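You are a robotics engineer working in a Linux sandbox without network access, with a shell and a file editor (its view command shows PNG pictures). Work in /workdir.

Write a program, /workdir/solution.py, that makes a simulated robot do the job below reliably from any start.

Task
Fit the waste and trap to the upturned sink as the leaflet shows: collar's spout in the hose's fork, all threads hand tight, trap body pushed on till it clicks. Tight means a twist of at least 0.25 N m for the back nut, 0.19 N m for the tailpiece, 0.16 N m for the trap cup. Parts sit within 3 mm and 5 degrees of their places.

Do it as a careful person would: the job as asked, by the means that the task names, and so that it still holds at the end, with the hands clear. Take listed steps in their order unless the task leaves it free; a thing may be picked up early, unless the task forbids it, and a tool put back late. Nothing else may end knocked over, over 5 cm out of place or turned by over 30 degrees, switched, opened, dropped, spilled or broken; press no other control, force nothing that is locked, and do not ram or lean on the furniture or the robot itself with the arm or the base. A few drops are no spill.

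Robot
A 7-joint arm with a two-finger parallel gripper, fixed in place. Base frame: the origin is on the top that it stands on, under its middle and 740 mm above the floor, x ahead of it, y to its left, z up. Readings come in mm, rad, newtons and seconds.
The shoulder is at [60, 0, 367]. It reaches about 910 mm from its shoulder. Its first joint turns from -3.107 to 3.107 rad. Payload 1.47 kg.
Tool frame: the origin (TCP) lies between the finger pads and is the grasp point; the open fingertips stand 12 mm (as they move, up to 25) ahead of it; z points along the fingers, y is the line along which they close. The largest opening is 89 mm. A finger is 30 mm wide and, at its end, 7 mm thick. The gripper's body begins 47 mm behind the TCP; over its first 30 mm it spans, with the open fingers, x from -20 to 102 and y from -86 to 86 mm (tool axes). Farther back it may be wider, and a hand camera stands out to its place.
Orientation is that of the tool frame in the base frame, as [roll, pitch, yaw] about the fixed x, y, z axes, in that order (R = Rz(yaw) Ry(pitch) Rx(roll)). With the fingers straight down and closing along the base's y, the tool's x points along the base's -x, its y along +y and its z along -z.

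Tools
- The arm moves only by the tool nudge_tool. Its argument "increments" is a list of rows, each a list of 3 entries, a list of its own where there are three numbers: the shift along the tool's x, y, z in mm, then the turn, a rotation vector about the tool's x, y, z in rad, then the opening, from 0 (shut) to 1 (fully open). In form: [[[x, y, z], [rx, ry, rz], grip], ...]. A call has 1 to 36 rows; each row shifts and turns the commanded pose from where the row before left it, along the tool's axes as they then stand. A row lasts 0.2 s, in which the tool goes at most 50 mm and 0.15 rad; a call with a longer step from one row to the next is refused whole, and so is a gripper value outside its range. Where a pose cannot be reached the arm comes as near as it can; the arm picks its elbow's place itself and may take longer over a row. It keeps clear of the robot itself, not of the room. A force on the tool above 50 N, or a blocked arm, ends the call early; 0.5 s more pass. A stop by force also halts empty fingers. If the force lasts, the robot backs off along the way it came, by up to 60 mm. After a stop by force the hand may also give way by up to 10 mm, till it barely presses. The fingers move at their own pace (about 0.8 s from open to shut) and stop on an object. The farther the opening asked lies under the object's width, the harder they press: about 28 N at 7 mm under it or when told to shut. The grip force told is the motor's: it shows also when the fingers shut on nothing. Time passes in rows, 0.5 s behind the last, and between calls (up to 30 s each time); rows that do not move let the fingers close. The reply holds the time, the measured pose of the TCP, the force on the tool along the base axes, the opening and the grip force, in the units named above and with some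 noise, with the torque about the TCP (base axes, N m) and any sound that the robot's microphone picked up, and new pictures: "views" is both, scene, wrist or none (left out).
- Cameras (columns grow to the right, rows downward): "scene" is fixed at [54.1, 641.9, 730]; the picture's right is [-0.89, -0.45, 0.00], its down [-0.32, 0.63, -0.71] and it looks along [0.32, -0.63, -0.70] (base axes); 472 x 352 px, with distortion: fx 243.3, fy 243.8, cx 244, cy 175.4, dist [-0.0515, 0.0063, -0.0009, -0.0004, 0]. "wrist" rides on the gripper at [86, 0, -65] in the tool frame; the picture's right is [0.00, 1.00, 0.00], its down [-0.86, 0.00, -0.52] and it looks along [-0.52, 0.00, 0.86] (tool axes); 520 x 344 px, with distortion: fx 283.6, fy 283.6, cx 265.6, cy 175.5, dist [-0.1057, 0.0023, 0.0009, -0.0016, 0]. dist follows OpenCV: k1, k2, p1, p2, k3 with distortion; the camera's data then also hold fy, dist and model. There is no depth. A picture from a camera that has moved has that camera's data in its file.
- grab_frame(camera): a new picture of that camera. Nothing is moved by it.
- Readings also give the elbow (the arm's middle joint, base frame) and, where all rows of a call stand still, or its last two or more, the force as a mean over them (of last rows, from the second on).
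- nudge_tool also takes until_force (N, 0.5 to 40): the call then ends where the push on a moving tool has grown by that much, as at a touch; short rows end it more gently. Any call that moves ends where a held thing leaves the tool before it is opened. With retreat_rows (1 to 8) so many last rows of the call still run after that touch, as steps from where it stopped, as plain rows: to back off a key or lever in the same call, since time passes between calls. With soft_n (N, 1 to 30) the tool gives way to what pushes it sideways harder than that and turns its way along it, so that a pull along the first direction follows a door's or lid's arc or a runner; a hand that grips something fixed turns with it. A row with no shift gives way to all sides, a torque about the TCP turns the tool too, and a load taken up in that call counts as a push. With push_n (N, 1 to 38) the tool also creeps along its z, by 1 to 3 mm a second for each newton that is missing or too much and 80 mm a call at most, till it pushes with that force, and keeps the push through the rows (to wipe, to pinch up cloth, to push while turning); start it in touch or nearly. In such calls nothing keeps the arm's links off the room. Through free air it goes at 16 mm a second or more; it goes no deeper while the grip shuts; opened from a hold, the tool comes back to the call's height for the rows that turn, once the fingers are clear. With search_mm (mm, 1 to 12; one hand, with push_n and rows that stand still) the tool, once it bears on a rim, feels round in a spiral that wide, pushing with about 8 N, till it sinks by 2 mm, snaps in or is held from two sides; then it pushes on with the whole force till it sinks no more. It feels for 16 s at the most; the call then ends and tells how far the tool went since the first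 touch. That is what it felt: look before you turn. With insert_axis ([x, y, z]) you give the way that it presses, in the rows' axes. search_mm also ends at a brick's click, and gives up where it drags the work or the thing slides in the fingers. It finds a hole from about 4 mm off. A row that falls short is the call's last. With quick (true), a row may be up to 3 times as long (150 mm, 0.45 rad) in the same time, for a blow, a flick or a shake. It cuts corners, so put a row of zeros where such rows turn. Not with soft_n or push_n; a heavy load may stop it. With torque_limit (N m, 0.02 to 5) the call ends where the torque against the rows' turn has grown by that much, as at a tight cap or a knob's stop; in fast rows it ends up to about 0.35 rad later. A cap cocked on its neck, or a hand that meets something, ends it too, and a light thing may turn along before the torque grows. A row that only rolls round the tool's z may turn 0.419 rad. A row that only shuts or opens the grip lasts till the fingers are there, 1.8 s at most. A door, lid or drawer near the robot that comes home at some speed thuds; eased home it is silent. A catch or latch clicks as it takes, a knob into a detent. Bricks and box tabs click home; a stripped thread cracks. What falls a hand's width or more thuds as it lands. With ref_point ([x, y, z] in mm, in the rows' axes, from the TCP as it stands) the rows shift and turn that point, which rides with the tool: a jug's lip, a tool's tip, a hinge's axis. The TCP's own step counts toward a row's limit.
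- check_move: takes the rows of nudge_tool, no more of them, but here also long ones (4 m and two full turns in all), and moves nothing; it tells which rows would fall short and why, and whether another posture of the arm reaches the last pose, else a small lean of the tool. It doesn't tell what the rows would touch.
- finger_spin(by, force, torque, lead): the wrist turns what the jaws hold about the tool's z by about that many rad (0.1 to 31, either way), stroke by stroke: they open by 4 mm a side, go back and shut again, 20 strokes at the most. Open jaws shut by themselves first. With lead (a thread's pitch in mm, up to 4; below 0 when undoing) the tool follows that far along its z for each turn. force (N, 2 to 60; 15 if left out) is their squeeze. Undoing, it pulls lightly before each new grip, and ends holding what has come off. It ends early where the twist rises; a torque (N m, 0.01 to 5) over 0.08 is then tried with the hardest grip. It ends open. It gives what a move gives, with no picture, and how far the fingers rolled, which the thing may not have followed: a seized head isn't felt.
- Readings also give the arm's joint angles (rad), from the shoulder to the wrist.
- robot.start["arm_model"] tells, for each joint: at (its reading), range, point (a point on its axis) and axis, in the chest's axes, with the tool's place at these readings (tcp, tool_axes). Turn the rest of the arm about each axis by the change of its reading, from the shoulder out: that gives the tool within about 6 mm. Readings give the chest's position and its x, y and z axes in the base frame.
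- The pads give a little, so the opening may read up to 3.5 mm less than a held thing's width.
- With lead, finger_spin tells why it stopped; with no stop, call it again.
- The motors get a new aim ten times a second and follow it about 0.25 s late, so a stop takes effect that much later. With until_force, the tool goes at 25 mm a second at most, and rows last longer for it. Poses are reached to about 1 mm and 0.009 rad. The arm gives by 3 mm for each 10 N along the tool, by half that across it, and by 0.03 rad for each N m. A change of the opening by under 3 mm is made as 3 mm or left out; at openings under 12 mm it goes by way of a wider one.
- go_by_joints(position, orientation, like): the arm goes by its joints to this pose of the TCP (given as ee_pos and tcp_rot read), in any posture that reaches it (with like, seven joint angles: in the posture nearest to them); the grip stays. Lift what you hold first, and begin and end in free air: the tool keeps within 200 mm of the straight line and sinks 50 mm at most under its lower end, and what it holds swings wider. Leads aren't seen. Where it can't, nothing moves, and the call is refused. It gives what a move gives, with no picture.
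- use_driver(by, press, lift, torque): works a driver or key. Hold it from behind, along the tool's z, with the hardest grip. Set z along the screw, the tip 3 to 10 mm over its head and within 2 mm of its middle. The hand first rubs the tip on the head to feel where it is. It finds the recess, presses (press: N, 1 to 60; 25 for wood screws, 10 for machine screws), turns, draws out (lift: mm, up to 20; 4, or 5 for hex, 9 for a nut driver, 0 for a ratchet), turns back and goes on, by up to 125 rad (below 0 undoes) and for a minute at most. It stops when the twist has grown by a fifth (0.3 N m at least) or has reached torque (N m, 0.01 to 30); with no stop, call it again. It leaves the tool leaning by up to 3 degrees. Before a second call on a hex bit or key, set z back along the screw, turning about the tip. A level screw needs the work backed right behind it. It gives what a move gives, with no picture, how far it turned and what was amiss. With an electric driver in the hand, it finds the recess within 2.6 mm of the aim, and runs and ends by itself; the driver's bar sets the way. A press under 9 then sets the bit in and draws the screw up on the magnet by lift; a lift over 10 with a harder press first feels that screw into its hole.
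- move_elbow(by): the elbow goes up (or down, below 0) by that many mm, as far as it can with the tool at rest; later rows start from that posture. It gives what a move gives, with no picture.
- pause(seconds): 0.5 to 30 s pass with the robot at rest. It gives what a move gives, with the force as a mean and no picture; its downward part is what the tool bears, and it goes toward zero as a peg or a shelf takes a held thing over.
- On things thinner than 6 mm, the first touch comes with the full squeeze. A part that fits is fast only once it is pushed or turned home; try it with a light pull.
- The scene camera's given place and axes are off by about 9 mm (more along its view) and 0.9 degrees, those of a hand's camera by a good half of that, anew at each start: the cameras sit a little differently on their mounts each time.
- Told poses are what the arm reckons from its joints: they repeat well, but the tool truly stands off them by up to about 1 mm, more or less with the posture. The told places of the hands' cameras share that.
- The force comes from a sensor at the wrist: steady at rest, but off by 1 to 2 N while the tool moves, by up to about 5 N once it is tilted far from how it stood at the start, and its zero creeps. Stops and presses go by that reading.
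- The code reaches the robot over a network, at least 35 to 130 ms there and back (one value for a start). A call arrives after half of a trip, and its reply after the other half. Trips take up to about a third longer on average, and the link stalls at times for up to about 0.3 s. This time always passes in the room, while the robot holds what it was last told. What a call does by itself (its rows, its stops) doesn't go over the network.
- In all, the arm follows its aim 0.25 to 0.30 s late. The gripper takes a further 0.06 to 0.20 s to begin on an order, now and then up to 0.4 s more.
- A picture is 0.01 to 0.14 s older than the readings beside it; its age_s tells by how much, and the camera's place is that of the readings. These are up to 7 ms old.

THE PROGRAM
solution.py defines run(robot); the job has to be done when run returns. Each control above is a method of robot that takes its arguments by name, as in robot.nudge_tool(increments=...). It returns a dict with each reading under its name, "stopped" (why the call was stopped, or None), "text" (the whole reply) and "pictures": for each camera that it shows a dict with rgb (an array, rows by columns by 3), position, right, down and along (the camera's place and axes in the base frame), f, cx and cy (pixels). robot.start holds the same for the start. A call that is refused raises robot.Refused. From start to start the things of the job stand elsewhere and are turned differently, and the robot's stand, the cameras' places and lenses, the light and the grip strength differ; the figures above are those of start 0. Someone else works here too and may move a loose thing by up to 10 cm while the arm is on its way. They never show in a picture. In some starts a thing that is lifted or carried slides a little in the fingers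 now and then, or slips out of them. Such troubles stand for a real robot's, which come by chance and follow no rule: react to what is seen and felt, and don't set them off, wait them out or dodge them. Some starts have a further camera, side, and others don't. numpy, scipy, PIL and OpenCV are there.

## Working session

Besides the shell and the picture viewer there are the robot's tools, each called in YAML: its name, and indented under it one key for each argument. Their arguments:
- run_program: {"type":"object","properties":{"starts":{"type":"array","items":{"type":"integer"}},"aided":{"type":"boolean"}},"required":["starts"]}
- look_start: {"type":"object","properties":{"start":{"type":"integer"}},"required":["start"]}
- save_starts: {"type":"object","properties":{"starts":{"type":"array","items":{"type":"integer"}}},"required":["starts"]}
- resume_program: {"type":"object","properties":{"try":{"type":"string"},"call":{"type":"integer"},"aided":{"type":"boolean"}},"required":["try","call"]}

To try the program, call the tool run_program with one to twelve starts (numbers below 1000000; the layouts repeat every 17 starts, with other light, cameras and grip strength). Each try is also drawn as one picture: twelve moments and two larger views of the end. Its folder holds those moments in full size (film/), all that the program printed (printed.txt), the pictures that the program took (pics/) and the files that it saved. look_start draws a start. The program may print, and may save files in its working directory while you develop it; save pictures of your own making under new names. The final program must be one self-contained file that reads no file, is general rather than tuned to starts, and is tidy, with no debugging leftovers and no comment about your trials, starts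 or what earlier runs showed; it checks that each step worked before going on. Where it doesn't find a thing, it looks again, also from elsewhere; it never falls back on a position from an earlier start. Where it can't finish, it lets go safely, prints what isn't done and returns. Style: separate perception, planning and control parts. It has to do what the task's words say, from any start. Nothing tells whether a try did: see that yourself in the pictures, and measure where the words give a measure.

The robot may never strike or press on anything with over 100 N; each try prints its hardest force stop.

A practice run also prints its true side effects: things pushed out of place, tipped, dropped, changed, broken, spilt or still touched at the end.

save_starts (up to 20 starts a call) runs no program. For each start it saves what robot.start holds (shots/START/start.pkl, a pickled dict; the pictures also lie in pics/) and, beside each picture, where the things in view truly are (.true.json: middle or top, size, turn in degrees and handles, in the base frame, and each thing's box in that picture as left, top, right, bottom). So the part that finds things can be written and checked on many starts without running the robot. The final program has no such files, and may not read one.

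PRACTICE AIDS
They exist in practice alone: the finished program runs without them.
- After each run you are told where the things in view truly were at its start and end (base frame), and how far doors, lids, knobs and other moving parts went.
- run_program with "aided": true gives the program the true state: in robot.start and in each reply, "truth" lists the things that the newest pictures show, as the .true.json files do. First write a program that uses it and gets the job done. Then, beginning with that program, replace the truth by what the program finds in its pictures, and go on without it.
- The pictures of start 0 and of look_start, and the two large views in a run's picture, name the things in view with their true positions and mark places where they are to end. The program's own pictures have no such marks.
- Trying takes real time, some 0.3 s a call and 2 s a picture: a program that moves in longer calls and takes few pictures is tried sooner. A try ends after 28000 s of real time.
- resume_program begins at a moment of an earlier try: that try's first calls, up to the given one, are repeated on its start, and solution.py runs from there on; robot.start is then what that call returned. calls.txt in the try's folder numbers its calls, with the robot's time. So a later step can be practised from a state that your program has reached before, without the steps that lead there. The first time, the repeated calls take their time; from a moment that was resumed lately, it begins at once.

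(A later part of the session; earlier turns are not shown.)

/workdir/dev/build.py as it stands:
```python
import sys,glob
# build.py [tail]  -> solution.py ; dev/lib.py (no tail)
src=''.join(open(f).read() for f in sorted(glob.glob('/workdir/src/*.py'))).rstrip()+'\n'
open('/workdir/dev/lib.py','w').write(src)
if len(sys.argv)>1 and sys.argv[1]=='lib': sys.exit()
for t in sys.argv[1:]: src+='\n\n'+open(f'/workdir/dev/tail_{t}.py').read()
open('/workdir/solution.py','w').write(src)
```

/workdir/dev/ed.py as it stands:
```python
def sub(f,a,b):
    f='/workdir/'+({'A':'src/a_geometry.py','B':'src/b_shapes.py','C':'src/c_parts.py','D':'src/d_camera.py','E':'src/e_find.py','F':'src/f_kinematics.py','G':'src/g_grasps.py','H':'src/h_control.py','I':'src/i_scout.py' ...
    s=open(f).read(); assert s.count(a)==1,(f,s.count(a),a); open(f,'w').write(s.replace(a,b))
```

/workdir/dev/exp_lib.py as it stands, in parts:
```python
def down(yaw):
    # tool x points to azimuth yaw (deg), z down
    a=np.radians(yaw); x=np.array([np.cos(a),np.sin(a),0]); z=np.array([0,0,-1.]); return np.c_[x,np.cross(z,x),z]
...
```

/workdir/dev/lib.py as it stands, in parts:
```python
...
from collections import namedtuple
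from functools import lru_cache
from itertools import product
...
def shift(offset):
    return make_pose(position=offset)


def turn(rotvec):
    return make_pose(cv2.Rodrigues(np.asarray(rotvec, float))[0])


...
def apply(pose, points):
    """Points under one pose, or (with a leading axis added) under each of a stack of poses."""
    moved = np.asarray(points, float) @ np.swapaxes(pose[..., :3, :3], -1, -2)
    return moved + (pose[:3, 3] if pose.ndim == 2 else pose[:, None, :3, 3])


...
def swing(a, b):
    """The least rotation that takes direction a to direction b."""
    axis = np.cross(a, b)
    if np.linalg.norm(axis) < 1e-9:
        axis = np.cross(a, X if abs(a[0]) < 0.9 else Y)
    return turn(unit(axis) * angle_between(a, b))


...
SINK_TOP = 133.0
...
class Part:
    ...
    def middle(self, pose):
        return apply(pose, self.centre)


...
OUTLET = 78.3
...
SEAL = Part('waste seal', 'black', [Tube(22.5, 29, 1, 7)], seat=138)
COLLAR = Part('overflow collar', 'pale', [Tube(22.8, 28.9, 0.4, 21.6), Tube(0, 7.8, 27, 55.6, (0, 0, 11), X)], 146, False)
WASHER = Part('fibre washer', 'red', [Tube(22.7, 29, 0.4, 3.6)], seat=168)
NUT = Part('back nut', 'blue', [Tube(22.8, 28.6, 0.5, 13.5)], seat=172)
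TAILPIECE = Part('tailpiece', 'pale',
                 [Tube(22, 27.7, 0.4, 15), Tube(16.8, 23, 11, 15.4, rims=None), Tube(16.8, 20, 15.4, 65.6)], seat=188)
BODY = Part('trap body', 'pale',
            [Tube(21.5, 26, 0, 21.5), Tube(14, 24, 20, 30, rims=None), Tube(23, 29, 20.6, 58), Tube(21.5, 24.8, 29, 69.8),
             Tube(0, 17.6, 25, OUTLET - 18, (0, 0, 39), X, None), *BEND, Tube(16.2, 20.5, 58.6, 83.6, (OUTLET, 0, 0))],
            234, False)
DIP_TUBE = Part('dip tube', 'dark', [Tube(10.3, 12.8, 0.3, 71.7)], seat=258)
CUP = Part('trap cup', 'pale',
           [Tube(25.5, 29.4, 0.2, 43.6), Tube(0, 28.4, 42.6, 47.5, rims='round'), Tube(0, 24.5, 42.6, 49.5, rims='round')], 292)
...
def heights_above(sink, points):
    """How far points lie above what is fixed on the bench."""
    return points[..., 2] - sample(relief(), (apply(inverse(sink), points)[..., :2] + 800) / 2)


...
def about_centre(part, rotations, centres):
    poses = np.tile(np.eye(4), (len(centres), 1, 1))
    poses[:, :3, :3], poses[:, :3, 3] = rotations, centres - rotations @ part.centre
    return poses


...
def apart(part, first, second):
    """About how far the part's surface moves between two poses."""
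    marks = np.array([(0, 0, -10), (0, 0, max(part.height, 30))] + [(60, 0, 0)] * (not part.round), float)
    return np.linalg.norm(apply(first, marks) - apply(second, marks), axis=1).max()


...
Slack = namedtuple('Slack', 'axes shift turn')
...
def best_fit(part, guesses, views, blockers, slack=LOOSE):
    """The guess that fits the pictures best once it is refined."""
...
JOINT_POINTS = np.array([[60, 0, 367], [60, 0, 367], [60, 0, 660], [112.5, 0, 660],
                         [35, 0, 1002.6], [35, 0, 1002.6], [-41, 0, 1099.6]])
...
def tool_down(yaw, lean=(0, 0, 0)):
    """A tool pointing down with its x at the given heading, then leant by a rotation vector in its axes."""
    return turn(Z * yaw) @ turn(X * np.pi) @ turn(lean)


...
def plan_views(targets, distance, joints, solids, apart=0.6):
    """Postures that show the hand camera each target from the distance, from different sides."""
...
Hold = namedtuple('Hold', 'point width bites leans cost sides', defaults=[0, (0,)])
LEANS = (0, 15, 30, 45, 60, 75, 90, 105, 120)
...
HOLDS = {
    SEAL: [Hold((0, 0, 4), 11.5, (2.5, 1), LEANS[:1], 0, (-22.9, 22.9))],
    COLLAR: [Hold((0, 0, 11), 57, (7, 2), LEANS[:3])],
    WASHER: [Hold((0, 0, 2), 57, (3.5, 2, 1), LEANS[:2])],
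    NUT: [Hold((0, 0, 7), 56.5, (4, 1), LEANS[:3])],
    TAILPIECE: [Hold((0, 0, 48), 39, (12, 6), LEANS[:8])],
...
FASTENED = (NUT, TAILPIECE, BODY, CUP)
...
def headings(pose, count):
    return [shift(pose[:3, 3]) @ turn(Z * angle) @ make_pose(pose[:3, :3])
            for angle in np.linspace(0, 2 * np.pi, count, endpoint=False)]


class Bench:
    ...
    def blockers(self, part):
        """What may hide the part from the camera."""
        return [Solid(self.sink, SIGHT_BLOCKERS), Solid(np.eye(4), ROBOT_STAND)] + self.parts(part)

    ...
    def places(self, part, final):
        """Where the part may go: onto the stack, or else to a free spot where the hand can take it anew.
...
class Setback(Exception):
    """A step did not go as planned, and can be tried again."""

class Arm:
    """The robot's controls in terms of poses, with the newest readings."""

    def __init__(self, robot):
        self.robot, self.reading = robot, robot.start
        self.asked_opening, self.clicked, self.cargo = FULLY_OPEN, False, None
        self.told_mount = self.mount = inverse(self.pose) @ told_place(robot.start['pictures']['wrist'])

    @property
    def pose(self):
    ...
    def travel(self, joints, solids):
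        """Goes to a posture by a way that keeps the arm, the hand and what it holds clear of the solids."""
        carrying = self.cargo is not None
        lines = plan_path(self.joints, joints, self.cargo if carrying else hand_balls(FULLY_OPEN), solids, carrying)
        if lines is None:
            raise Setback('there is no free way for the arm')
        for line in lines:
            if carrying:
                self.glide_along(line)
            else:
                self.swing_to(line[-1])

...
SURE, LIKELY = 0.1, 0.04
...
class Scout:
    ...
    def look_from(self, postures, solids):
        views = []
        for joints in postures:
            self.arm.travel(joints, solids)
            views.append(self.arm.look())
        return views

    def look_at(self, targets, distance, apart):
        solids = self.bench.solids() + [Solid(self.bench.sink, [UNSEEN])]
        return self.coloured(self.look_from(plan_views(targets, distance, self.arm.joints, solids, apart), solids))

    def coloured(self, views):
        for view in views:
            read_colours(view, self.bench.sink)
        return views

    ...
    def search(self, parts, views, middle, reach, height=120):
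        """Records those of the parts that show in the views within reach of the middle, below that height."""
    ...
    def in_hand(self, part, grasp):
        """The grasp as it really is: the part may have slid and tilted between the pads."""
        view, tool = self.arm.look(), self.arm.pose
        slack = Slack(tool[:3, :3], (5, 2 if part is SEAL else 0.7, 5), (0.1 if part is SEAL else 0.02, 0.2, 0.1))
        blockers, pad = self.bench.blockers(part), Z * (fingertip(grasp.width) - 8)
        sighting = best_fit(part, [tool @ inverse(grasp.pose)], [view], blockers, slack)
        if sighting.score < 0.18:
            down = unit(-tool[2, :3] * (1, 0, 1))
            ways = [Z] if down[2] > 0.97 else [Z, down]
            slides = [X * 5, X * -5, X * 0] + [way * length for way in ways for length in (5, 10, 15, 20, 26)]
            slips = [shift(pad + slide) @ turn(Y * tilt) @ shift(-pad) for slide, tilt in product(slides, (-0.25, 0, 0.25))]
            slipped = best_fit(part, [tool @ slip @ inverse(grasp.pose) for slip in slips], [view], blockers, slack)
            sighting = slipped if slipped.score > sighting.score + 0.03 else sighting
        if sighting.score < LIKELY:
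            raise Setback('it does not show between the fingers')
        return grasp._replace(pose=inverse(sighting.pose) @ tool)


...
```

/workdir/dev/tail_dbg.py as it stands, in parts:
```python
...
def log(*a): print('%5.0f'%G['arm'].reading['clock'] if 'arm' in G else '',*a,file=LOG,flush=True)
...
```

View /workdir/v/a.png

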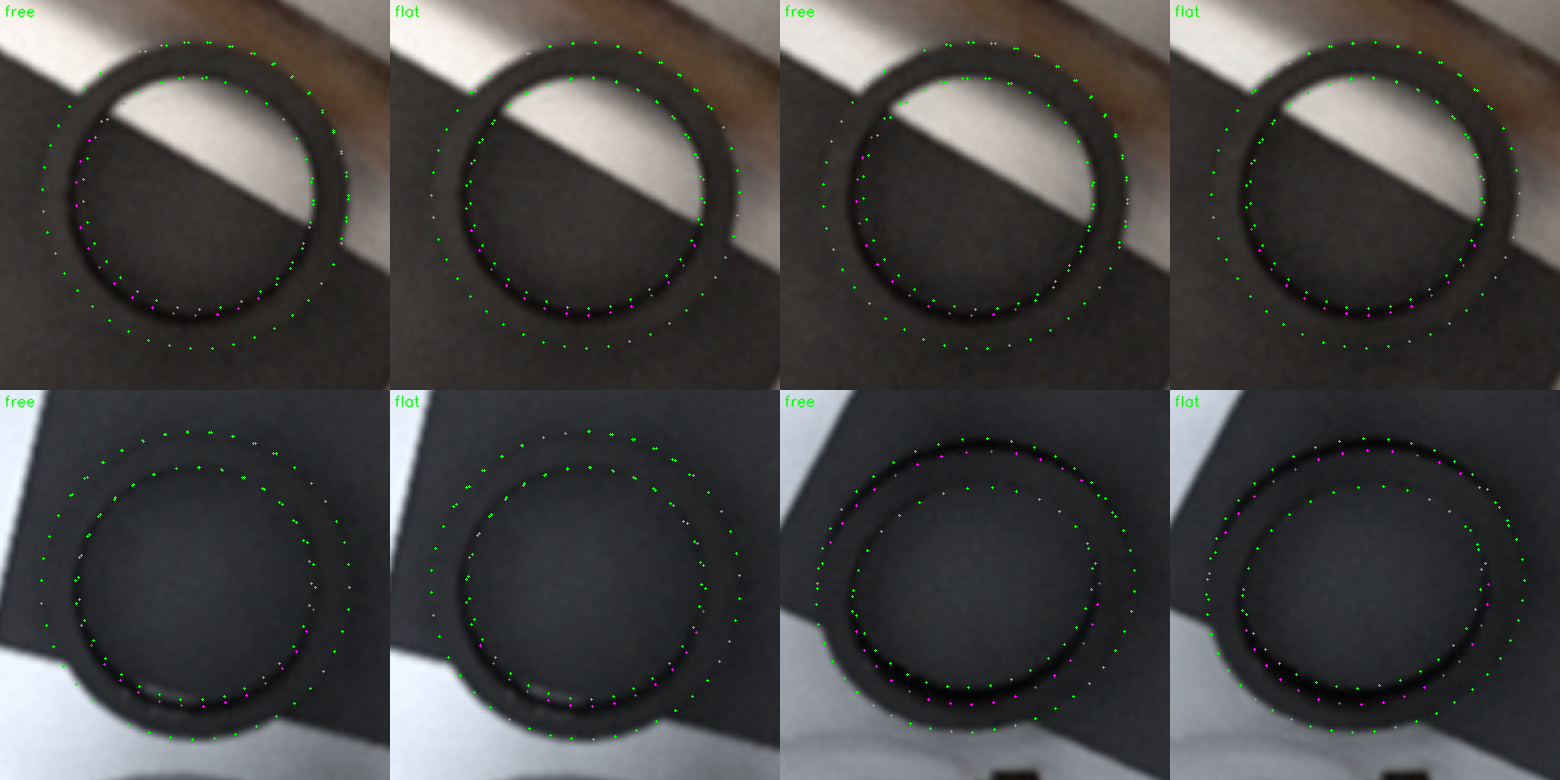

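```bash
cd /workdir/dev && cp -r ../src ../v/src_ctx5 && cat > e1.py <<'EOF'
from ed import sub
# A: level fit
sub('E','''def grid_points(''','''def level_fit(part, pose, views, blockers, sink):
    """The fit of a part that stands level on the bench, about at that pose."""
    level = about_centre(part, (swing(pose[:3, 2], Z * np.sign(pose[2, 2])) @ pose)[None, :3, :3], [part.middle(pose)])[0]
    level = shift(-Z * heights_above(sink, apply(level, part.hull)).min()) @ level
    return best_fit(part, [level], views, blockers, Slack(np.eye(3), (5, 5, 1), (0.01, 0.01, 0.5)))


def grid_points(''')
sub('I','''        pose = self.bench.loose[part]
        views = self.look_at([part.middle(pose)] * 2, 215, 0.7)
        if not views:
            return False
        sighting = best_fit(part, [pose], views, self.bench.blockers(part))
        if sighting.score > SURE:
            self.bench.loose[part] = sighting.pose
            return True
        self.search([part], views, part.middle(pose), 150)
        return part in self.bench.loose and apart(part, self.bench.loose[part], pose) < 25
''','''        bench, pose = self.bench, self.bench.loose[part]
        views = self.look_at([part.middle(pose)] * 2, 215, 0.7)
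        if not views:
            return False
        sighting, least = best_fit(part, [pose], views, bench.blockers(part)), SURE
        if part.middle(pose)[2] > SINK_TOP - 10:
            level = level_fit(part, pose, views, bench.blockers(part), bench.sink)
            sighting, least = level if level.score > sighting.score - 0.02 else sighting, LIKELY
        if sighting.score > least:
            bench.loose[part] = sighting.pose
            return True
        self.search([part], views, part.middle(pose), 150)
        return part in bench.loose and apart(part, bench.loose[part], pose) < 25
''')
# B: sector
sub('I','''        region = region[np.abs(heights_above(bench.sink, region) - 40) < 45]
''','''        region = region[(np.abs(heights_above(bench.sink, region) - 40) < 45) & within_reach(region)]
''')
sub('F','''def ball_clearance(''','''def within_reach(points):
    """Which points lie in the sector in which the arm can work."""
    x, y, _ = (points - JOINT_POINTS[0]).T
    return (np.hypot(x, y) < 900) & (np.arctan2(y, x) > -2.4) & (np.arctan2(y, x) < 1.9)


def ball_clearance(''')
# C: holds
sub('G','''LEANS = (0, 15, 30, 45, 60, 75, 90, 105, 120)
''','''LEANS = tuple(range(0, 181, 15))
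WALL = (-22.9, 22.9)
''')
sub('G','''# beside the axis the tool stands. The seal is too soft for a grip across it, so it is pinched by its wall.
''','''# beside the axis the tool stands to pinch a ring's wall. A part is fitted in its first hold; the others only
# get it out of awkward places. The seal is too soft for a grip across it.
''')
sub('G','''    SEAL: [Hold((0, 0, 4), 11.5, (2.5, 1), LEANS[:1], 0, (-22.9, 22.9))],
    COLLAR: [Hold((0, 0, 11), 57, (7, 2), LEANS[:3])],
    WASHER: [Hold((0, 0, 2), 57, (3.5, 2, 1), LEANS[:2])],
    NUT: [Hold((0, 0, 7), 56.5, (4, 1), LEANS[:3])],
    TAILPIECE: [Hold((0, 0, 48), 39, (12, 6), LEANS[:8])],
''','''    SEAL: [Hold((0, 0, 4), 11.5, (2.5, 1), LEANS[:1], 0, WALL), Hold((0, 0, 4), 11.5, (2.5, 0), LEANS[:3], 1, WALL)],
    COLLAR: [Hold((0, 0, 11), 57, (7, 2), LEANS[:4]), Hold((0, 0, 16), 11.5, (4,), LEANS[:2], 1, WALL)],
    WASHER: [Hold((0, 0, 2), 57, (3.5, 2, 1), LEANS[:3]), Hold((0, 0, 2), 11.5, (3, 1), LEANS[:3], 1, WALL)],
    NUT: [Hold((0, 0, 7), 56.5, (4, 1), LEANS[:4]), Hold((0, 0, 8), 11.5, (3,), LEANS[:2], 1, WALL)],
    TAILPIECE: [Hold((0, 0, 48), 39, (12, 6), LEANS[:9]), Hold((0, 0, 8), 54.5, (8, 4), LEANS[3:], 1)],
''')
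sub('G','''    BODY: [Hold((0, 0, 50), 57, (14,), LEANS[:1]), Hold((0, 0, 75), 48.5, (10, 5), LEANS[3:]),
           Hold((OUTLET, 0, 75), 40, (10, 5), LEANS, 0.7), Hold((0, 0, 3), 51, (10, 5), LEANS[5:], 3)],
    DIP_TUBE: [Hold((0, 0, 62), 25, (9, 4), LEANS[:8])],
    CUP: [Hold((0, 0, 32), 57.5, (13, 6), LEANS[:8])],
''','''    BODY: [Hold((0, 0, 50), 57, (14,), LEANS[:1]), Hold((0, 0, 75), 48.5, (10, 5), LEANS[3:9]),
           Hold((OUTLET, 0, 75), 40, (10, 5), LEANS[:9], 0.7), Hold((0, 0, 3), 51, (10, 5), LEANS[5:10], 3)],
    DIP_TUBE: [Hold((0, 0, 62), 25, (9, 4, 2), LEANS[:8])],
    CUP: [Hold((0, 0, 32), 57.5, (13, 6), LEANS[:9]), Hold((0, 0, 12), 57.5, (10, 4), LEANS[3:], 1)],
''')
sub('G','''    return shift(hold.point) @ tool_down(heading) @ shift(Y * side) @ turn(Y * lean) @ shift(Z * ahead)
''','''    return shift(hold.point) @ tool_down(heading) @ shift(Y * side) @ turn((X if side else Y) * lean) @ shift(Z * ahead)
''')
sub('G','''            final = (lean == 0 and hold is HOLDS[part][0]) or part not in FASTENED
''','''            final = hold is HOLDS[part][0] and (lean == 0 or part not in FASTENED)
''')
sub('G','''# pose: where the part goes; rise: how far above it the part is brought first; spot: the resting spot, if it is one
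Place = namedtuple('Place', 'pose rise spot')
''','''# pose: where the part goes; rise: how far above it the part is brought first; spot: the resting spot, if it is one;
# detour: a cost for the further grasps that it takes from there
Place = namedtuple('Place', 'pose rise spot detour', defaults=[None, 0])
''')
sub('G','''class Bench:
''','''def resting_poses(part, grasp):
    """How a held part may be set down about the origin, each with its detour: upright, lying or upside down."""
    if part is BODY:
        turns = [(X * np.pi / 2, 3), (-X * np.pi / 2, 3)]
    else:
        turns = [(grasp.pose[:3, 1] * quarters * np.pi / 2, 5 * abs(quarters)) for quarters in (0, 1, -1, 2)]
    for rotvec, detour in turns if part.height > 30 else turns[:1]:
        pose = turn(rotvec) @ shift(-part.centre)
        yield shift(-Z * apply(pose, part.hull)[:, 2].min()) @ pose, detour


class Bench:
''')
sub('G','''    def places(self, part, final):''','''    def places(self, part, grasp):''')
sub('G','''        places = []
        if final or''','''        places, final = [], grasp.final
        if final or''')
sub('G','''Place(option, rise, None) for''','''Place(option, rise) for''')
sub('G','''                attitudes = [np.eye(4)]
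                if part is BODY:
                    attitudes = [shift(29 * Z) @ turn(X * side * np.pi / 2) @ shift(-part.centre) for side in (-1, 1)]
                places += [Place(option @ attitude, 40, spot) for attitude in attitudes for option in headings(pose, 12)]
''','''                places += [Place(option @ resting, 40, spot, detour + 1 + (spot[2] < SINK_TOP))
                           for resting, detour in resting_poses(part, grasp) for option in headings(pose, 12)]
''')
sub('G','''bench.places(part, grasp.final) if''','''bench.places(part, grasp) if''')
sub('G','''    detours = np.array([0 if not place.spot else 4 if part is BODY else 1 + (place.spot[2] < SINK_TOP) for place in places])
''','''    detours = np.array([place.detour for place in places])
''')
EOF
python3 e1.py && python3 build.py lib && export OMP_NUM_THREADS=1; time (python3 t31.py 1 > ../v/o1.txt &  python3 t31.py 2 > ../v/o2.txt; wait); cat ../v/o1.txt ../v/o2.txt; cat t20.py
```

```text
30 dip tube 5 [ 87.   7. 204.] axis [0. 0. 1.] n 936 best gap -0.3
34 fibre washer 16 [-236.  -51.   12.] axis [ 0.4 -0.   0.9] n 840 best gap -0.7
110 dip tube 7 [226. 106.  13.] axis [-0.2 -1.  -0. ] n 852 best gap -0.3
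112 waste seal 2 [-234.  125.   12.] axis [0.3 0.1 1. ] n 576 free 4 reached 0 clear 0
[30, 34, 110, 112]
42 fibre washer 14 [-215.  104.   14.] axis [-0.4 -0.   0.9] n 840 free 3 reached 0 clear 0
47 trap cup 14 [231. -81.  33.] axis [-0.4 -0.  -0.9] n 752 free 242 reached 2 clear 0
48 waste seal 0 [-122.   86.  136.] axis [-0. -0.  1.] n 576 free 128 reached 0 clear 0
104 waste seal 15 [-219.   -2.   19.] axis [-0.6 -0.1  0.8] n 576 best gap -2.2
[42, 47, 48, 104]
from t5 import *
P={}
for f in ('10','32'): P.update(pickle.load(open(f'/workdir/v/poses{f}.pkl','rb')))
for s in eval(sys.argv[1]):
    b=Bench(true_sink(s)); b.posture=plan_station(b); b.loose={p:P[s,p.name] for p in PARTS}; row='%2d'%s
    if s==11: b.loose[TAILPIECE]=b.sink@shift((-258,-200,10))@turn(X*.38)
    for p in PARTS:
        t=time.time(); k=plan_picking(b,p,b.loose[p],[]); t=time.time()-t
        if k is None: row+='|   NONE       '
        else:
            tool=k.pose@k.grasp.pose; lean=np.degrees(angle_between(k.grasp.pose[:3,2],-Z))
            gap=ball_clearance(tool[None],hand_balls(opening_for(k.grasp.width)),b.solids(p))[0]
            row+='|%s%2.0f %2.0f %3.1f %2.0f'%(' ' if k.grasp.final else '*',lean,np.degrees(angle_between(tool[:3,2],-Z)),k.cost,gap)
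        if t>5: row+='(%ds)'%t
        del b.loose[p]; b.fitted[p]=b.seat(p)
    print(row,flush=True)
real	4m34.528s
user	8m42.270s
sys	0m4.480s
```

```bash
cd /workdir/dev && cat > e2.py <<'EOF'
from ed import sub
sub('I','''        slack = Slack(tool[:3, :3], (5, 2 if part is SEAL else 0.7, 5), (0.1 if part is SEAL else 0.02, 0.2, 0.1))
''','''        pinched = grasp.width == WALL_WIDTH
        slack = Slack(tool[:3, :3], (5, 2 if pinched else 0.7, 5), (0.1 if pinched else 0.02, 0.2, 0.1))
''')
sub('I','''            slips = [shift(pad + slide) @ turn(Y * tilt) @ shift(-pad) for slide, tilt in product(slides, (-0.25, 0, 0.25))]
''','''            tilts = [Y * -0.25, Y * 0, Y * 0.25] + [X * -0.3, X * 0.3] * pinched
            slips = [shift(pad + slide) @ turn(tilt) @ shift(-pad) for slide, tilt in product(slides, tilts)]
''')
sub('I','''        return self.coloured(self.look_from(plan_views(targets, distance, self.arm.joints, solids, apart), solids))
''','''        views = []
        for joints in plan_views(targets, distance, self.arm.joints, solids, apart):
            with suppress(NoWay):
                views += self.look_from([joints], solids)
        return self.coloured(views)
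''')
sub('A','from functools import','from contextlib import suppress\nfrom functools import')
sub('H','''class Arm:
''','''class NoWay(Setback):
    """The arm cannot get to a posture without coming too near to something."""


class Arm:
''')
sub('H',"raise Setback('there is no free way for the arm')","raise NoWay('there is no free way for the arm')")
s=open('/workdir/src/g_grasps.py').read()
s=s.replace('WALL = (-22.9, 22.9)','WALL_WIDTH, WALL = 11.5, (-22.9, 22.9)').replace('), 11.5, (','), WALL_WIDTH, (')
s=s.replace('0, WALL), Hold((0, 0, 4)','0, WALL),\n           Hold((0, 0, 4)')
open('/workdir/src/g_grasps.py','w').write(s)
EOF
python3 e2.py && python3 build.py dbg && export OMP_NUM_THREADS=1; time (python3 t20.py "range(9)" > ../v/o1.txt &  python3 t20.py "range(9,17)" > ../v/o2.txt; wait); cat ../v/o1.txt ../v/o2.txt
```

```text
 0|  0  1 1.0  7|  0  1 0.6  6|  0  3 0.7  7|  0  2 1.8  6|  0  1 0.4 37|*45  4 4.9 42(5s)|  0  1 0.2 53|  0  1 0.1 21
 1|  0 11 1.0  7|  0  0 0.2  6|  0  2 0.3  8|*15 18 5.7  2|  0  0 0.0 19|  0  0 0.0 28|  0  1 0.1 52|  0  1 0.0 20
 2|  0  2 0.8  6|  0  0 0.1  7|  0  2 0.3  7|  0  2 1.3  7|  0  1 0.3 37|*90  4 5.6  8|  0  1 0.1 17|*15  3 5.6 20(8s)
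 3|  0 10 1.0  6|  0  0 0.1  7|  0 13 1.2  3|  0  3 0.8  6|  0 22 0.1 35|*60 31 5.2 11(5s)|  0  0 0.1 33|  0  0 0.0 20
 4|  0 11 1.7  3|  0  1 0.5  6|  0  2 0.5  8|  0  3 1.0  5|  0  1 0.2 37|*90 25 5.6 24| 60 12 2.0 12|  0  0 0.2 13
 5|  0  0 0.9  8|  0  1 0.1  7|  0 13 1.1  3|  0  3 0.8  6|  0  0 0.0 38|*75 16 5.3 14(5s)|  0  1 0.1 16|  0  2 0.0 18
 6|  0 11 1.3  4|  0 14 0.1  9|  0  3 0.4  7|  0  3 0.7  4|*45 26 6.1 17(5s)|*75 18 5.4 13|  0  0 0.3 15|  0  1 0.0 20
 7|  0  1 1.0  6|  0  0 0.3  6|  0  1 0.4  8|  0  2 1.1  5|  0 26 0.1 35|  0  0 0.0 34| 90  5 3.1  7|  0  1 0.0 20
 8|  0 11 2.4  3|  0  1 1.6  2|  0  1 0.3  7|  0  3 1.5  6|  0  0 1.2 37|*60 37 6.0  9| 30 30 1.3 37|  0 18 0.8 18
 9|  0  0 0.8  7|  0  0 0.4  5|  0  3 0.5  6|  0  2 0.3  6|  0  0 0.0 30|  0  0 0.0 26|  0  0 0.3 10|  0  2 0.0 19
10|  0  1 0.8  7|  0  0 0.1  7|  0  2 1.3  3|  0  3 1.3  6|*30 30 5.7 33(5s)|*90  4 11.9 17|  0  1 0.1 22|*30 31 5.7 16
11|  0  0 0.9  7|  0  1 0.4  5|  0 18 0.9  4|  0  3 1.2  4|  0 22 0.1 38|  0  1 0.0 14| 15 15 0.8 50|  0  2 0.0  8
12|  0  1 0.8  6|  0  1 0.2  6|  0  1 0.3  8|  0  3 0.8  5|  0  1 0.0 21|*90  8 6.6  6| 30 30 1.6 20|*30 30 5.7 16
13|  0  0 2.3  2|  0  1 0.5  5|  0  1 0.3  8|  0  3 0.6  4|*90 12 7.2  5(5s)|*75 26 5.5  6| 15 15 0.8  7|  0  1 0.0 12
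14|  0 12 1.8  3|  0  1 0.3  6| 15  6 2.1  1|*15 17 6.1  2|*45 45 6.1 22|*90  6 5.6 13|  0  1 0.1 15|*15 14 7.1  3
15|  0  2 0.8  7|  0  0 0.3  6|  0 11 1.9  0|*45 19 5.5  9|  0  1 0.0 38|*90 24 5.6  7| 30 40 2.9  1|  0 19 2.0  1
16|  0  1 2.4  1|  0  2 0.8  3|  0 10 1.2  3|  0  3 0.1  7|  0  1 0.0 20|*75 14 6.0  8|  0  1 0.1 36|  0  1 0.0 21
real	2m29.435s
user	4m15.646s
sys	0m3.507s
```

run_program:
  starts: [2,7,8,9]
  aided: true

```text
start 2: the program ran to its end; ended at 1103 s after 495 calls; force stops 0; side effects: none; picture: runs/037_start2/film.png
truly, at the start (base frame, mm): waste seal middle [230.0, -286.0, 30.0], turned 45.0 degrees; overflow collar middle [192.0, -379.0, 29.0], turned -73.0 degrees; fibre washer middle [294.0, -350.0, 28.0], turned 45.0 degrees; dip tube middle [514.0, 193.0, 36.0], turned 168.0 degrees; back nut middle [162.0, -198.0, 25.0], turned 117.0 degrees; tailpiece middle [125.0, -294.0, 51.0], turned 47.0 degrees; trap body middle [719.0, -4.0, 35.0], turned -34.0 degrees; trap cup middle [572.0, 302.0, 34.0], turned 72.0 degrees
truly, at the end (base frame, mm): waste seal middle [423.0, -57.0, 142.0], turned 65.0 degrees; overflow collar middle [434.0, -47.0, 157.0], turned 45.0 degrees; fibre washer middle [425.0, -57.0, 170.0], turned 88.0 degrees; back nut middle [424.0, -56.0, 179.0], turned -7.0 degrees; tailpiece middle [424.0, -56.0, 221.0], turned 12.0 degrees; trap body middle [449.0, -32.0, 276.0], turned 45.0 degrees; trap cup middle [424.0, -56.0, 317.0], turned -32.0 degrees
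waste seal: fitted
overflow collar: fitted
fibre washer: fitted
back nut: the fingers met something on the way down
back nut: fitted
tailpiece: fitted
trap body: fitted
dip tube: fitted
trap cup: fitted
The waste and trap are fitted.
calls 495 pics 91 clock 1103 real 663

start 7: the program ran to its end; ended at 996 s after 442 calls; force stops 0; side effects: none; picture: runs/037_start7/film.png
truly, at the start (base frame, mm): waste seal middle [365.0, -140.0, 30.0], turned 90.0 degrees; overflow collar middle [479.0, -249.0, 29.0], turned 172.0 degrees; fibre washer middle [455.0, -140.0, 28.0], turned 90.0 degrees; dip tube middle [469.0, 385.0, 32.0], turned -15.0 degrees; back nut middle [274.0, -111.0, 25.0], turned -7.0 degrees; tailpiece middle [229.0, -307.0, 41.0], turned -3.0 degrees; trap body middle [351.0, 542.0, 60.0], turned -110.0 degrees; trap cup middle [233.0, 545.0, 44.0], turned -163.0 degrees
truly, at the end (base frame, mm): waste seal middle [339.0, 160.0, 142.0], turned 106.0 degrees; overflow collar middle [340.0, 174.0, 157.0], turned 88.0 degrees; fibre washer middle [340.0, 161.0, 170.0], turned -146.0 degrees; back nut middle [340.0, 160.0, 179.0], turned 109.0 degrees; tailpiece middle [340.0, 160.0, 221.0], turned -95.0 degrees; trap body middle [340.0, 195.0, 276.0], turned 90.0 degrees; trap cup middle [340.0, 160.0, 317.0], turned 48.0 degrees
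waste seal: fitted
overflow collar: the fingers hold 43 mm, not 57
overflow collar: fitted
fibre washer: fitted
back nut: fitted
tailpiece: fitted
trap body: fitted
dip tube: fitted
trap cup: fitted
The waste and trap are fitted.
calls 442 pics 81 clock 996 real 590

start 8: the program ran to its end; ended at 1070 s after 525 calls; force stops 0; side effects: none; picture: runs/037_start8/film.png
truly, at the start (base frame, mm): waste seal middle [355.0, 47.0, 27.0], turned 88.0 degrees; overflow collar middle [397.0, -110.0, 11.0], turned 22.0 degrees; fibre washer middle [455.0, 60.0, 28.0], turned 90.0 degrees; dip tube middle [423.0, 699.0, 54.0], turned -90.0 degrees; back nut middle [265.0, 101.0, 25.0], turned 72.0 degrees; tailpiece middle [292.0, -78.0, 51.0], turned 146.0 degrees; trap body middle [448.0, 626.0, 41.0], turned 2.0 degrees; trap cup middle [210.0, 608.0, 34.0], turned -156.0 degrees
truly, at the end (base frame, mm): waste seal middle [341.0, 360.0, 142.0], turned 155.0 degrees; overflow collar middle [340.0, 374.0, 157.0], turned 88.0 degrees; fibre washer middle [340.0, 361.0, 170.0], turned 132.0 degrees; back nut middle [340.0, 360.0, 179.0], turned 129.0 degrees; tailpiece middle [340.0, 360.0, 221.0], turned -9.0 degrees; trap body middle [340.0, 395.0, 276.0], turned 90.0 degrees; trap cup middle [340.0, 360.0, 317.0], turned 22.0 degrees
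waste seal: fitted
overflow collar: fitted
fibre washer: fitted
back nut: the fingers hold 43 mm, not 56
back nut: fitted
tailpiece: fitted
trap body: fitted
dip tube: fitted
trap cup: fitted
The waste and trap are fitted.
calls 525 pics 91 clock 1070 real 644

start 9: the program ran to its end; ended at 987 s after 437 calls; force stops 0; side effects: none; picture: runs/037_start9/film.png
truly, at the start (base frame, mm): waste seal middle [230.0, -286.0, 30.0], turned 45.0 degrees; overflow collar middle [230.0, -395.0, 29.0], turned 133.0 degrees; fibre washer middle [294.0, -350.0, 28.0], turned 45.0 degrees; dip tube middle [554.0, 136.0, 36.0], turned 90.0 degrees; back nut middle [160.0, -339.0, 25.0], turned 136.0 degrees; tailpiece middle [109.0, -424.0, 33.0], turned 68.0 degrees; trap body middle [679.0, 163.0, 60.0], turned 45.0 degrees; trap cup middle [735.0, 73.0, 44.0], turned 68.0 degrees
truly, at the end (base frame, mm): waste seal middle [424.0, -56.0, 142.0], turned 91.0 degrees; overflow collar middle [435.0, -47.0, 157.0], turned 45.0 degrees; fibre washer middle [426.0, -57.0, 170.0], turned 88.0 degrees; back nut middle [424.0, -56.0, 179.0], turned 24.0 degrees; tailpiece middle [424.0, -56.0, 221.0], turned 40.0 degrees; trap body middle [449.0, -32.0, 276.0], turned 45.0 degrees; trap cup middle [424.0, -56.0, 317.0], turned 147.0 degrees
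waste seal: fitted
overflow collar: fitted
fibre washer: fitted
back nut: fitted
tailpiece: the fingers hold 24 mm, not 39
tailpiece: fitted
trap body: fitted
dip tube: fitted
trap cup: fitted
The waste and trap are fitted.
calls 437 pics 81 clock 987 real 562
```

```bash
cd /workdir && cat > dev/setb.sh <<'EOF'
#!/bin/bash
# setb.sh RUN [before] [after]: the log around each setback
for d in /workdir/runs/$1*; do echo "== $d"; grep -v "  twist" $d/log.txt | cut -c1-170 | awk -v B=${2:-4} -v A=${3:-2} '{L[NR]=$0} />>>/ && !/fitted/{m[NR]=1} END{for(i=1;i<=NR;i++){p=0;for(j=i-A;j<=i+B;j++) if(m[j])p=1; if(p)print L[i]}}'; done
EOF
chmod +x dev/setb.sh; dev/setb.sh 037 4 3
```

```text
== /workdir/runs/037_start2
  286   25:examine back nut 0.30 err [-0.2  1.   0.1] tilt 0.3/0 true [162.0, -198.0, 25.0] moved [ 0.2  0.2 -1.2] [ 0.9 -0.4  0. ]
  286 PICK #147 back nut final False w 56.5 gc 4.4 lean 15 tilt 15 cost 5.8 [-1.1 -0.   0.   2.8 -0.   0.6 -0.1] 1.2s
  290   26:recheck back nut 0.27 err [-0.1  0.2  0.6] tilt 0.2/0 true [162.0, -198.0, 25.0] moved [ 0.1 -0.8  0.4] [-0.1  0.3 -0. ]
  295    #153 nudge_tool {'until_force': 5} [ 166.2 -204.5   53.9] F [-0.7, 0.0, 1.4] T [0.03, -0.07, -0.03] w 68.1 stopped in row 14: TOUCH
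  295 >>> back nut: the fingers met something on the way down
  299    #156 nudge_tool {'until_force': 12} [ 170.8 -211.7   83.3] F [-0.6, -0.4, 0.2] T [0.06, -0.1, -0.04] w 79.1 
  310   27:examine back nut -0.26 err [ 0.5 28.   3.1] tilt 9.1/0 true [163.0, -227.0, 25.0] moved [ 1.6 -1.2  2.6] [-9.   1.5  0.1]
  310   28:examine+ back nut 0.27 err [0.1 0.8 0.6] tilt 0.3/0 true [163.0, -227.0, 25.0] moved [ 0.6  0.5 -0.1] [ 3.5  0.6 -0.2]
== /workdir/runs/037_start7
  169   15:examine overflow collar 0.32 err [-0.  -0.3 -0.1] tilt 0.4/0 yaw 171.8/172.0 true [479.0, -249.0, 29.0] moved [-0.5 -1.1 -0.9] [0.9 1.  1.1]
  169 PICK #81 overflow collar final True w 57 gc 0.0 lean 0 tilt 0 cost 0.3 [-0.5  0.4 -0.   2.1 -0.   0.6  2.5] 1.4s
  177   16:recheck overflow collar 0.24 err [-0.  -0.  -0.2] tilt 0.5/0 yaw 172.0/172.0 true [479.0, -249.0, 29.0] moved [ 0.   0.2 -0.1] [ 0.4 -0.7  0.2]
  183    #87 nudge_tool {'until_force': 5} [ 492.  -250.9   43.7] F [-0.1, -0.7, 0.3] T [0.11, -0.02, 0.01] w 68.0 
  184 >>> overflow collar: the fingers hold 43 mm, not 57
  188    #91 nudge_tool {'until_force': 12} [ 491.  -250.6   73.2] F [-0.2, -0.5, 0.1] T [0.08, -0.03, 0.0] w 54.0 
  196   17:examine overflow collar -0.26 err [ 56.1 -36.3  -1.1] tilt 2.2/0 yaw 171.0/174.0 true [422.0, -214.0, 29.0] moved [-0.9 -1.3 -0.9] [-2.2 -0.1 -1. ]
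  196   18:examine+ overflow collar 0.25 err [ 0.  -0.1  0.9] tilt 0.5/0 yaw 174.6/174.0 true [422.0, -214.0, 29.0] (8 guesses, 1.0s)
== /workdir/runs/037_start8
  277   23:examine back nut 0.31 err [0.7 0.5 0.4] tilt 0.3/0 true [265.0, 101.0, 25.0] moved [1.3 1.2 0.3] [-0.5  0.2  0.2]
  277 PICK #150 back nut final True w 56.5 gc 0.0 lean 0 tilt 0 cost 1.5 [ 1.4 -0.7 -1.3  3.  -1.2  0.7  0.6] 1.0s
  283   24:recheck back nut 0.23 err [ 1.4 -0.1  0.3] tilt 1.0/0 true [265.0, 101.0, 25.0] moved [ 0.8 -0.7 -0.1] [-0.2 -0.7  0. ]
  289    #157 nudge_tool {'until_force': 5} [265.6 101.8  42.8] F [0.0, 0.1, 0.1] T [-0.02, 0.02, 0.01] w 68.0 
  290 >>> back nut: the fingers hold 43 mm, not 56
  294    #161 nudge_tool {'until_force': 12} [265.  101.5  73.5] F [0.4, 0.0, -0.3] T [0.0, 0.07, 0.0] w 54.0 
  305   25:examine back nut -0.29 err [-34.5  92.8  -2.6] tilt 3.4/0 true [300.0, 8.0, 25.0] moved [-0.9 -0.1 -2.9] [-2.4  3.1 -0.1]
  305   26:examine+ back nut 0.24 err [1.4 0.9 0.1] tilt 0.9/0 true [300.0, 8.0, 25.0] moved [-0.2  0.3 -1.7] [1.8 4.4 0.2]
== /workdir/runs/037_start9
  482   28:examine tailpiece 0.25 err [ 0.2 -0.3 -0.1] tilt 0.1/0 true [109.0, -424.0, 33.0] moved [-0.6  0.8  0.2] [ 0.6 -0.2 -0. ]
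  482 PICK #206 tailpiece final True w 39 gc 0.0 lean 0 tilt 0 cost 0.0 [-1.5  0.2  0.   2.4  0.   0.5 -1.2] 1.5s
  489   29:recheck tailpiece 0.27 err [-0.1 -0.2 -0.2] tilt 0.2/0 true [109.0, -424.0, 33.0] moved [-0.4  0.1 -0.1] [ 0.1  0.2 -0. ]
  495    #212 nudge_tool {'until_force': 5} [ 109.2 -425.2   60.5] F [-0.1, -0.3, 0.2] T [0.05, -0.01, 0.0] w 49.6 
  496 >>> tailpiece: the fingers hold 24 mm, not 39
  500    #216 nudge_tool {'until_force': 12} [ 109.3 -425.    90.4] F [-0.3, -0.4, 0.3] T [0.07, -0.04, -0.01] w 35.5 
  508   30:examine tailpiece -0.23 err [ 73.1 -53.2  -3.3] tilt 4.3/0 true [38.0, -371.0, 33.0] moved [ 2.2  0.  -3.1] [ 3.   2.9 -0. ]
  508   31:examine+ tailpiece 0.21 err [-0.1 -0.3 -0.1] tilt 0.2/0 true [38.0, -371.0, 33.0] (4 guesses, 0.8s)
```

run_program:
  starts: [11,12,14,15,16,13]
  aided: true

```text
start 11: the program ran to its end; ended at 982 s after 479 calls; force stops 0; side effects: none; picture: runs/038_start11/film.png
truly, at the start (base frame, mm): waste seal middle [301.0, -216.0, 30.0], turned 45.0 degrees; overflow collar middle [216.0, -292.0, 29.0], turned 88.0 degrees; fibre washer middle [352.0, -287.0, 28.0], turned 45.0 degrees; dip tube middle [774.0, 156.0, 54.0], turned -147.0 degrees; back nut middle [290.0, -105.0, 25.0], turned -28.0 degrees; tailpiece middle [454.0, -310.0, 41.0], turned 127.0 degrees; trap body middle [749.0, 233.0, 60.0], turned 45.0 degrees; trap cup middle [610.0, 229.0, 44.0], turned -105.0 degrees
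truly, at the end (base frame, mm): waste seal middle [495.0, 14.0, 142.0], turned 99.0 degrees; overflow collar middle [504.0, 25.0, 157.0], turned 43.0 degrees; back nut middle [495.0, 14.0, 179.0], turned -177.0 degrees; tailpiece middle [495.0, 14.0, 221.0], turned 77.0 degrees; trap body middle [520.0, 38.0, 276.0], turned 44.0 degrees; trap cup middle [495.0, 14.0, 317.0], turned -59.0 degrees
waste seal: fitted
overflow collar: fitted
fibre washer: fitted
back nut: fitted
tailpiece: fitted
trap body: fitted
dip tube: fitted
trap cup: fitted
The waste and trap are fitted.
calls 479 pics 76 clock 982 real 595

start 12: the program ran to its end; ended at 972 s after 435 calls; force stops 0; side effects: none; picture: runs/038_start12/film.png
truly, at the start (base frame, mm): waste seal middle [60.0, -365.0, 30.0], turned 0.0 degrees; overflow collar middle [-37.0, -433.0, 29.0], turned 8.0 degrees; fibre washer middle [60.0, -455.0, 28.0], turned 0.0 degrees; dip tube middle [729.0, -459.0, 54.0], turned 61.0 degrees; back nut middle [-5.0, -280.0, 25.0], turned -43.0 degrees; tailpiece middle [-115.0, -295.0, 33.0], turned -31.0 degrees; trap body middle [714.0, -298.0, 43.0], turned 19.0 degrees; trap cup middle [658.0, -449.0, 44.0], turned -103.0 degrees
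truly, at the end (base frame, mm): waste seal middle [360.0, -340.0, 142.0], turned 64.0 degrees; overflow collar middle [374.0, -340.0, 157.0], turned -1.0 degrees; fibre washer middle [361.0, -340.0, 170.0], turned 85.0 degrees; dip tube middle [729.0, -459.0, 54.0], turned 61.0 degrees; back nut middle [360.0, -340.0, 179.0], turned -165.0 degrees; tailpiece middle [360.0, -340.0, 221.0], turned -60.0 degrees; trap body middle [341.0, -81.0, 25.0], turned 37.0 degrees; trap cup middle [658.0, -449.0, 44.0], turned -103.0 degrees; leaflet middle [587.0, 78.0, 133.0], turned -6.0 degrees
waste seal: fitted
overflow collar: fitted
fibre washer: fitted
back nut: the fingers met something on the way down
back nut: fitted
tailpiece: fitted
trap body: the arm was stopped on its way (stopped in row 5: the held thing left the tool; the commanded pose is now the measured one)
trap body: it is nowhere to be seen
not done: trap body, dip tube, trap cup
calls 435 pics 108 clock 972 real 642

start 14: the program ran to its end; ended at 1135 s after 514 calls; force stops 0; side effects: none; picture: runs/038_start14/film.png
truly, at the start (base frame, mm): waste seal middle [320.0, 96.0, 30.0], turned 91.0 degrees; overflow collar middle [385.0, -18.0, 29.0], turned -58.0 degrees; fibre washer middle [396.0, 95.0, 24.0], turned 92.0 degrees; dip tube middle [143.0, 628.0, 36.0], turned -8.0 degrees; back nut middle [211.0, 123.0, 25.0], turned 91.0 degrees; tailpiece middle [194.0, 27.0, 51.0], turned 56.0 degrees; trap body middle [229.0, 693.0, 43.0], turned -2.0 degrees; trap cup middle [428.0, 641.0, 44.0], turned 138.0 degrees
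truly, at the end (base frame, mm): waste seal middle [290.0, 411.0, 142.0], turned -131.0 degrees; overflow collar middle [291.0, 424.0, 157.0], turned 89.0 degrees; fibre washer middle [291.0, 410.0, 170.0], turned 98.0 degrees; back nut middle [290.0, 410.0, 179.0], turned 115.0 degrees; tailpiece middle [290.0, 410.0, 221.0], turned 165.0 degrees; trap body middle [290.0, 445.0, 276.0], turned 90.0 degrees; trap cup middle [290.0, 410.0, 317.0], turned -39.0 degrees
waste seal: fitted
overflow collar: fitted
fibre washer: fitted
back nut: fitted
tailpiece: fitted
trap body: fitted
dip tube: fitted
trap cup: fitted
The waste and trap are fitted.
calls 514 pics 93 clock 1135 real 676

start 15: the program ran to its end; ended at 1099 s after 488 calls; force stops 0; side effects: none; picture: runs/038_start15/film.png
truly, at the start (base frame, mm): waste seal middle [365.0, -190.0, 30.0], turned 90.0 degrees; overflow collar middle [388.0, -314.0, 29.0], turned -112.0 degrees; fibre washer middle [443.0, -203.0, 25.0], turned 87.0 degrees; dip tube middle [276.0, 351.0, 26.0], turned -8.0 degrees; back nut middle [227.0, -147.0, 19.0], turned -117.0 degrees; tailpiece middle [281.0, -282.0, 51.0], turned -116.0 degrees; trap body middle [407.0, 491.0, 43.0], turned -54.0 degrees; trap cup middle [227.0, 350.0, 34.0], turned 109.0 degrees
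truly, at the end (base frame, mm): waste seal middle [340.0, 109.0, 142.0], turned 56.0 degrees; overflow collar middle [341.0, 123.0, 157.0], turned 90.0 degrees; fibre washer middle [340.0, 109.0, 170.0], turned 89.0 degrees; back nut middle [340.0, 110.0, 179.0], turned 38.0 degrees; tailpiece middle [340.0, 110.0, 221.0], turned -127.0 degrees; trap body middle [340.0, 145.0, 276.0], turned 89.0 degrees; trap cup middle [340.0, 110.0, 317.0], turned -77.0 degrees
waste seal: fitted
overflow collar: fitted
fibre washer: fitted
back nut: fitted
tailpiece: fitted
trap body: fitted
dip tube: fitted
trap cup: fitted
The waste and trap are fitted.
calls 488 pics 88 clock 1099 real 676

start 16: the program ran to its end; ended at 1050 s after 489 calls; force stops 0; side effects: none; picture: runs/038_start16/film.png
truly, at the start (base frame, mm): waste seal middle [296.0, -107.0, 22.0], turned 101.0 degrees; overflow collar middle [522.0, -251.0, 11.0], turned 71.0 degrees; fibre washer middle [449.0, -123.0, 26.0], turned 91.0 degrees; dip tube middle [522.0, 442.0, 36.0], turned 102.0 degrees; back nut middle [319.0, -285.0, 7.0], turned -44.0 degrees; tailpiece middle [428.0, -274.0, 33.0], turned -106.0 degrees; trap body middle [526.0, 575.0, 33.0], turned -121.0 degrees; trap cup middle [264.0, 510.0, 44.0], turned -48.0 degrees
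truly, at the end (base frame, mm): waste seal middle [340.0, 211.0, 142.0], turned 83.0 degrees; overflow collar middle [340.0, 224.0, 157.0], turned 89.0 degrees; fibre washer middle [341.0, 210.0, 170.0], turned 60.0 degrees; back nut middle [340.0, 210.0, 179.0], turned 49.0 degrees; tailpiece middle [340.0, 210.0, 221.0], turned 30.0 degrees; trap body middle [340.0, 245.0, 276.0], turned 90.0 degrees; trap cup middle [340.0, 210.0, 317.0], turned 154.0 degrees
waste seal: fitted
overflow collar: fitted
fibre washer: fitted
back nut: the fingers hold 42 mm, not 56
back nut: fitted
tailpiece: fitted
trap body: fitted
dip tube: fitted
trap cup: fitted
The waste and trap are fitted.
calls 489 pics 86 clock 1050 real 627

start 13: the program ran to its end; ended at 1126 s after 505 calls; force stops 0; side effects: none; picture: runs/038_start13/film.png
truly, at the start (base frame, mm): waste seal middle [276.0, -133.0, 22.0], turned 79.0 degrees; overflow collar middle [482.0, -276.0, 11.0], turned -58.0 degrees; fibre washer middle [455.0, -90.0, 28.0], turned 90.0 degrees; dip tube middle [311.0, 429.0, 36.0], turned 139.0 degrees; back nut middle [383.0, -268.0, 7.0], turned -48.0 degrees; tailpiece middle [203.0, -303.0, 24.0], turned 160.0 degrees; trap body middle [406.0, 637.0, 43.0], turned 15.0 degrees; trap cup middle [434.0, 522.0, 44.0], turned 41.0 degrees
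truly, at the end (base frame, mm): waste seal middle [340.0, 211.0, 142.0], turned 55.0 degrees; overflow collar middle [341.0, 224.0, 157.0], turned 90.0 degrees; fibre washer middle [341.0, 211.0, 170.0], turned 160.0 degrees; back nut middle [340.0, 210.0, 179.0], turned -140.0 degrees; tailpiece middle [340.0, 210.0, 221.0], turned 165.0 degrees; trap body middle [340.0, 245.0, 276.0], turned 90.0 degrees; trap cup middle [340.0, 210.0, 317.0], turned -67.0 degrees
waste seal: fitted
overflow collar: fitted
fibre washer: fitted
back nut: fitted
tailpiece: fitted
trap body: fitted
dip tube: fitted
trap cup: it has moved
trap cup: fitted
The waste and trap are fitted.
calls 505 pics 91 clock 1126 real 662
```

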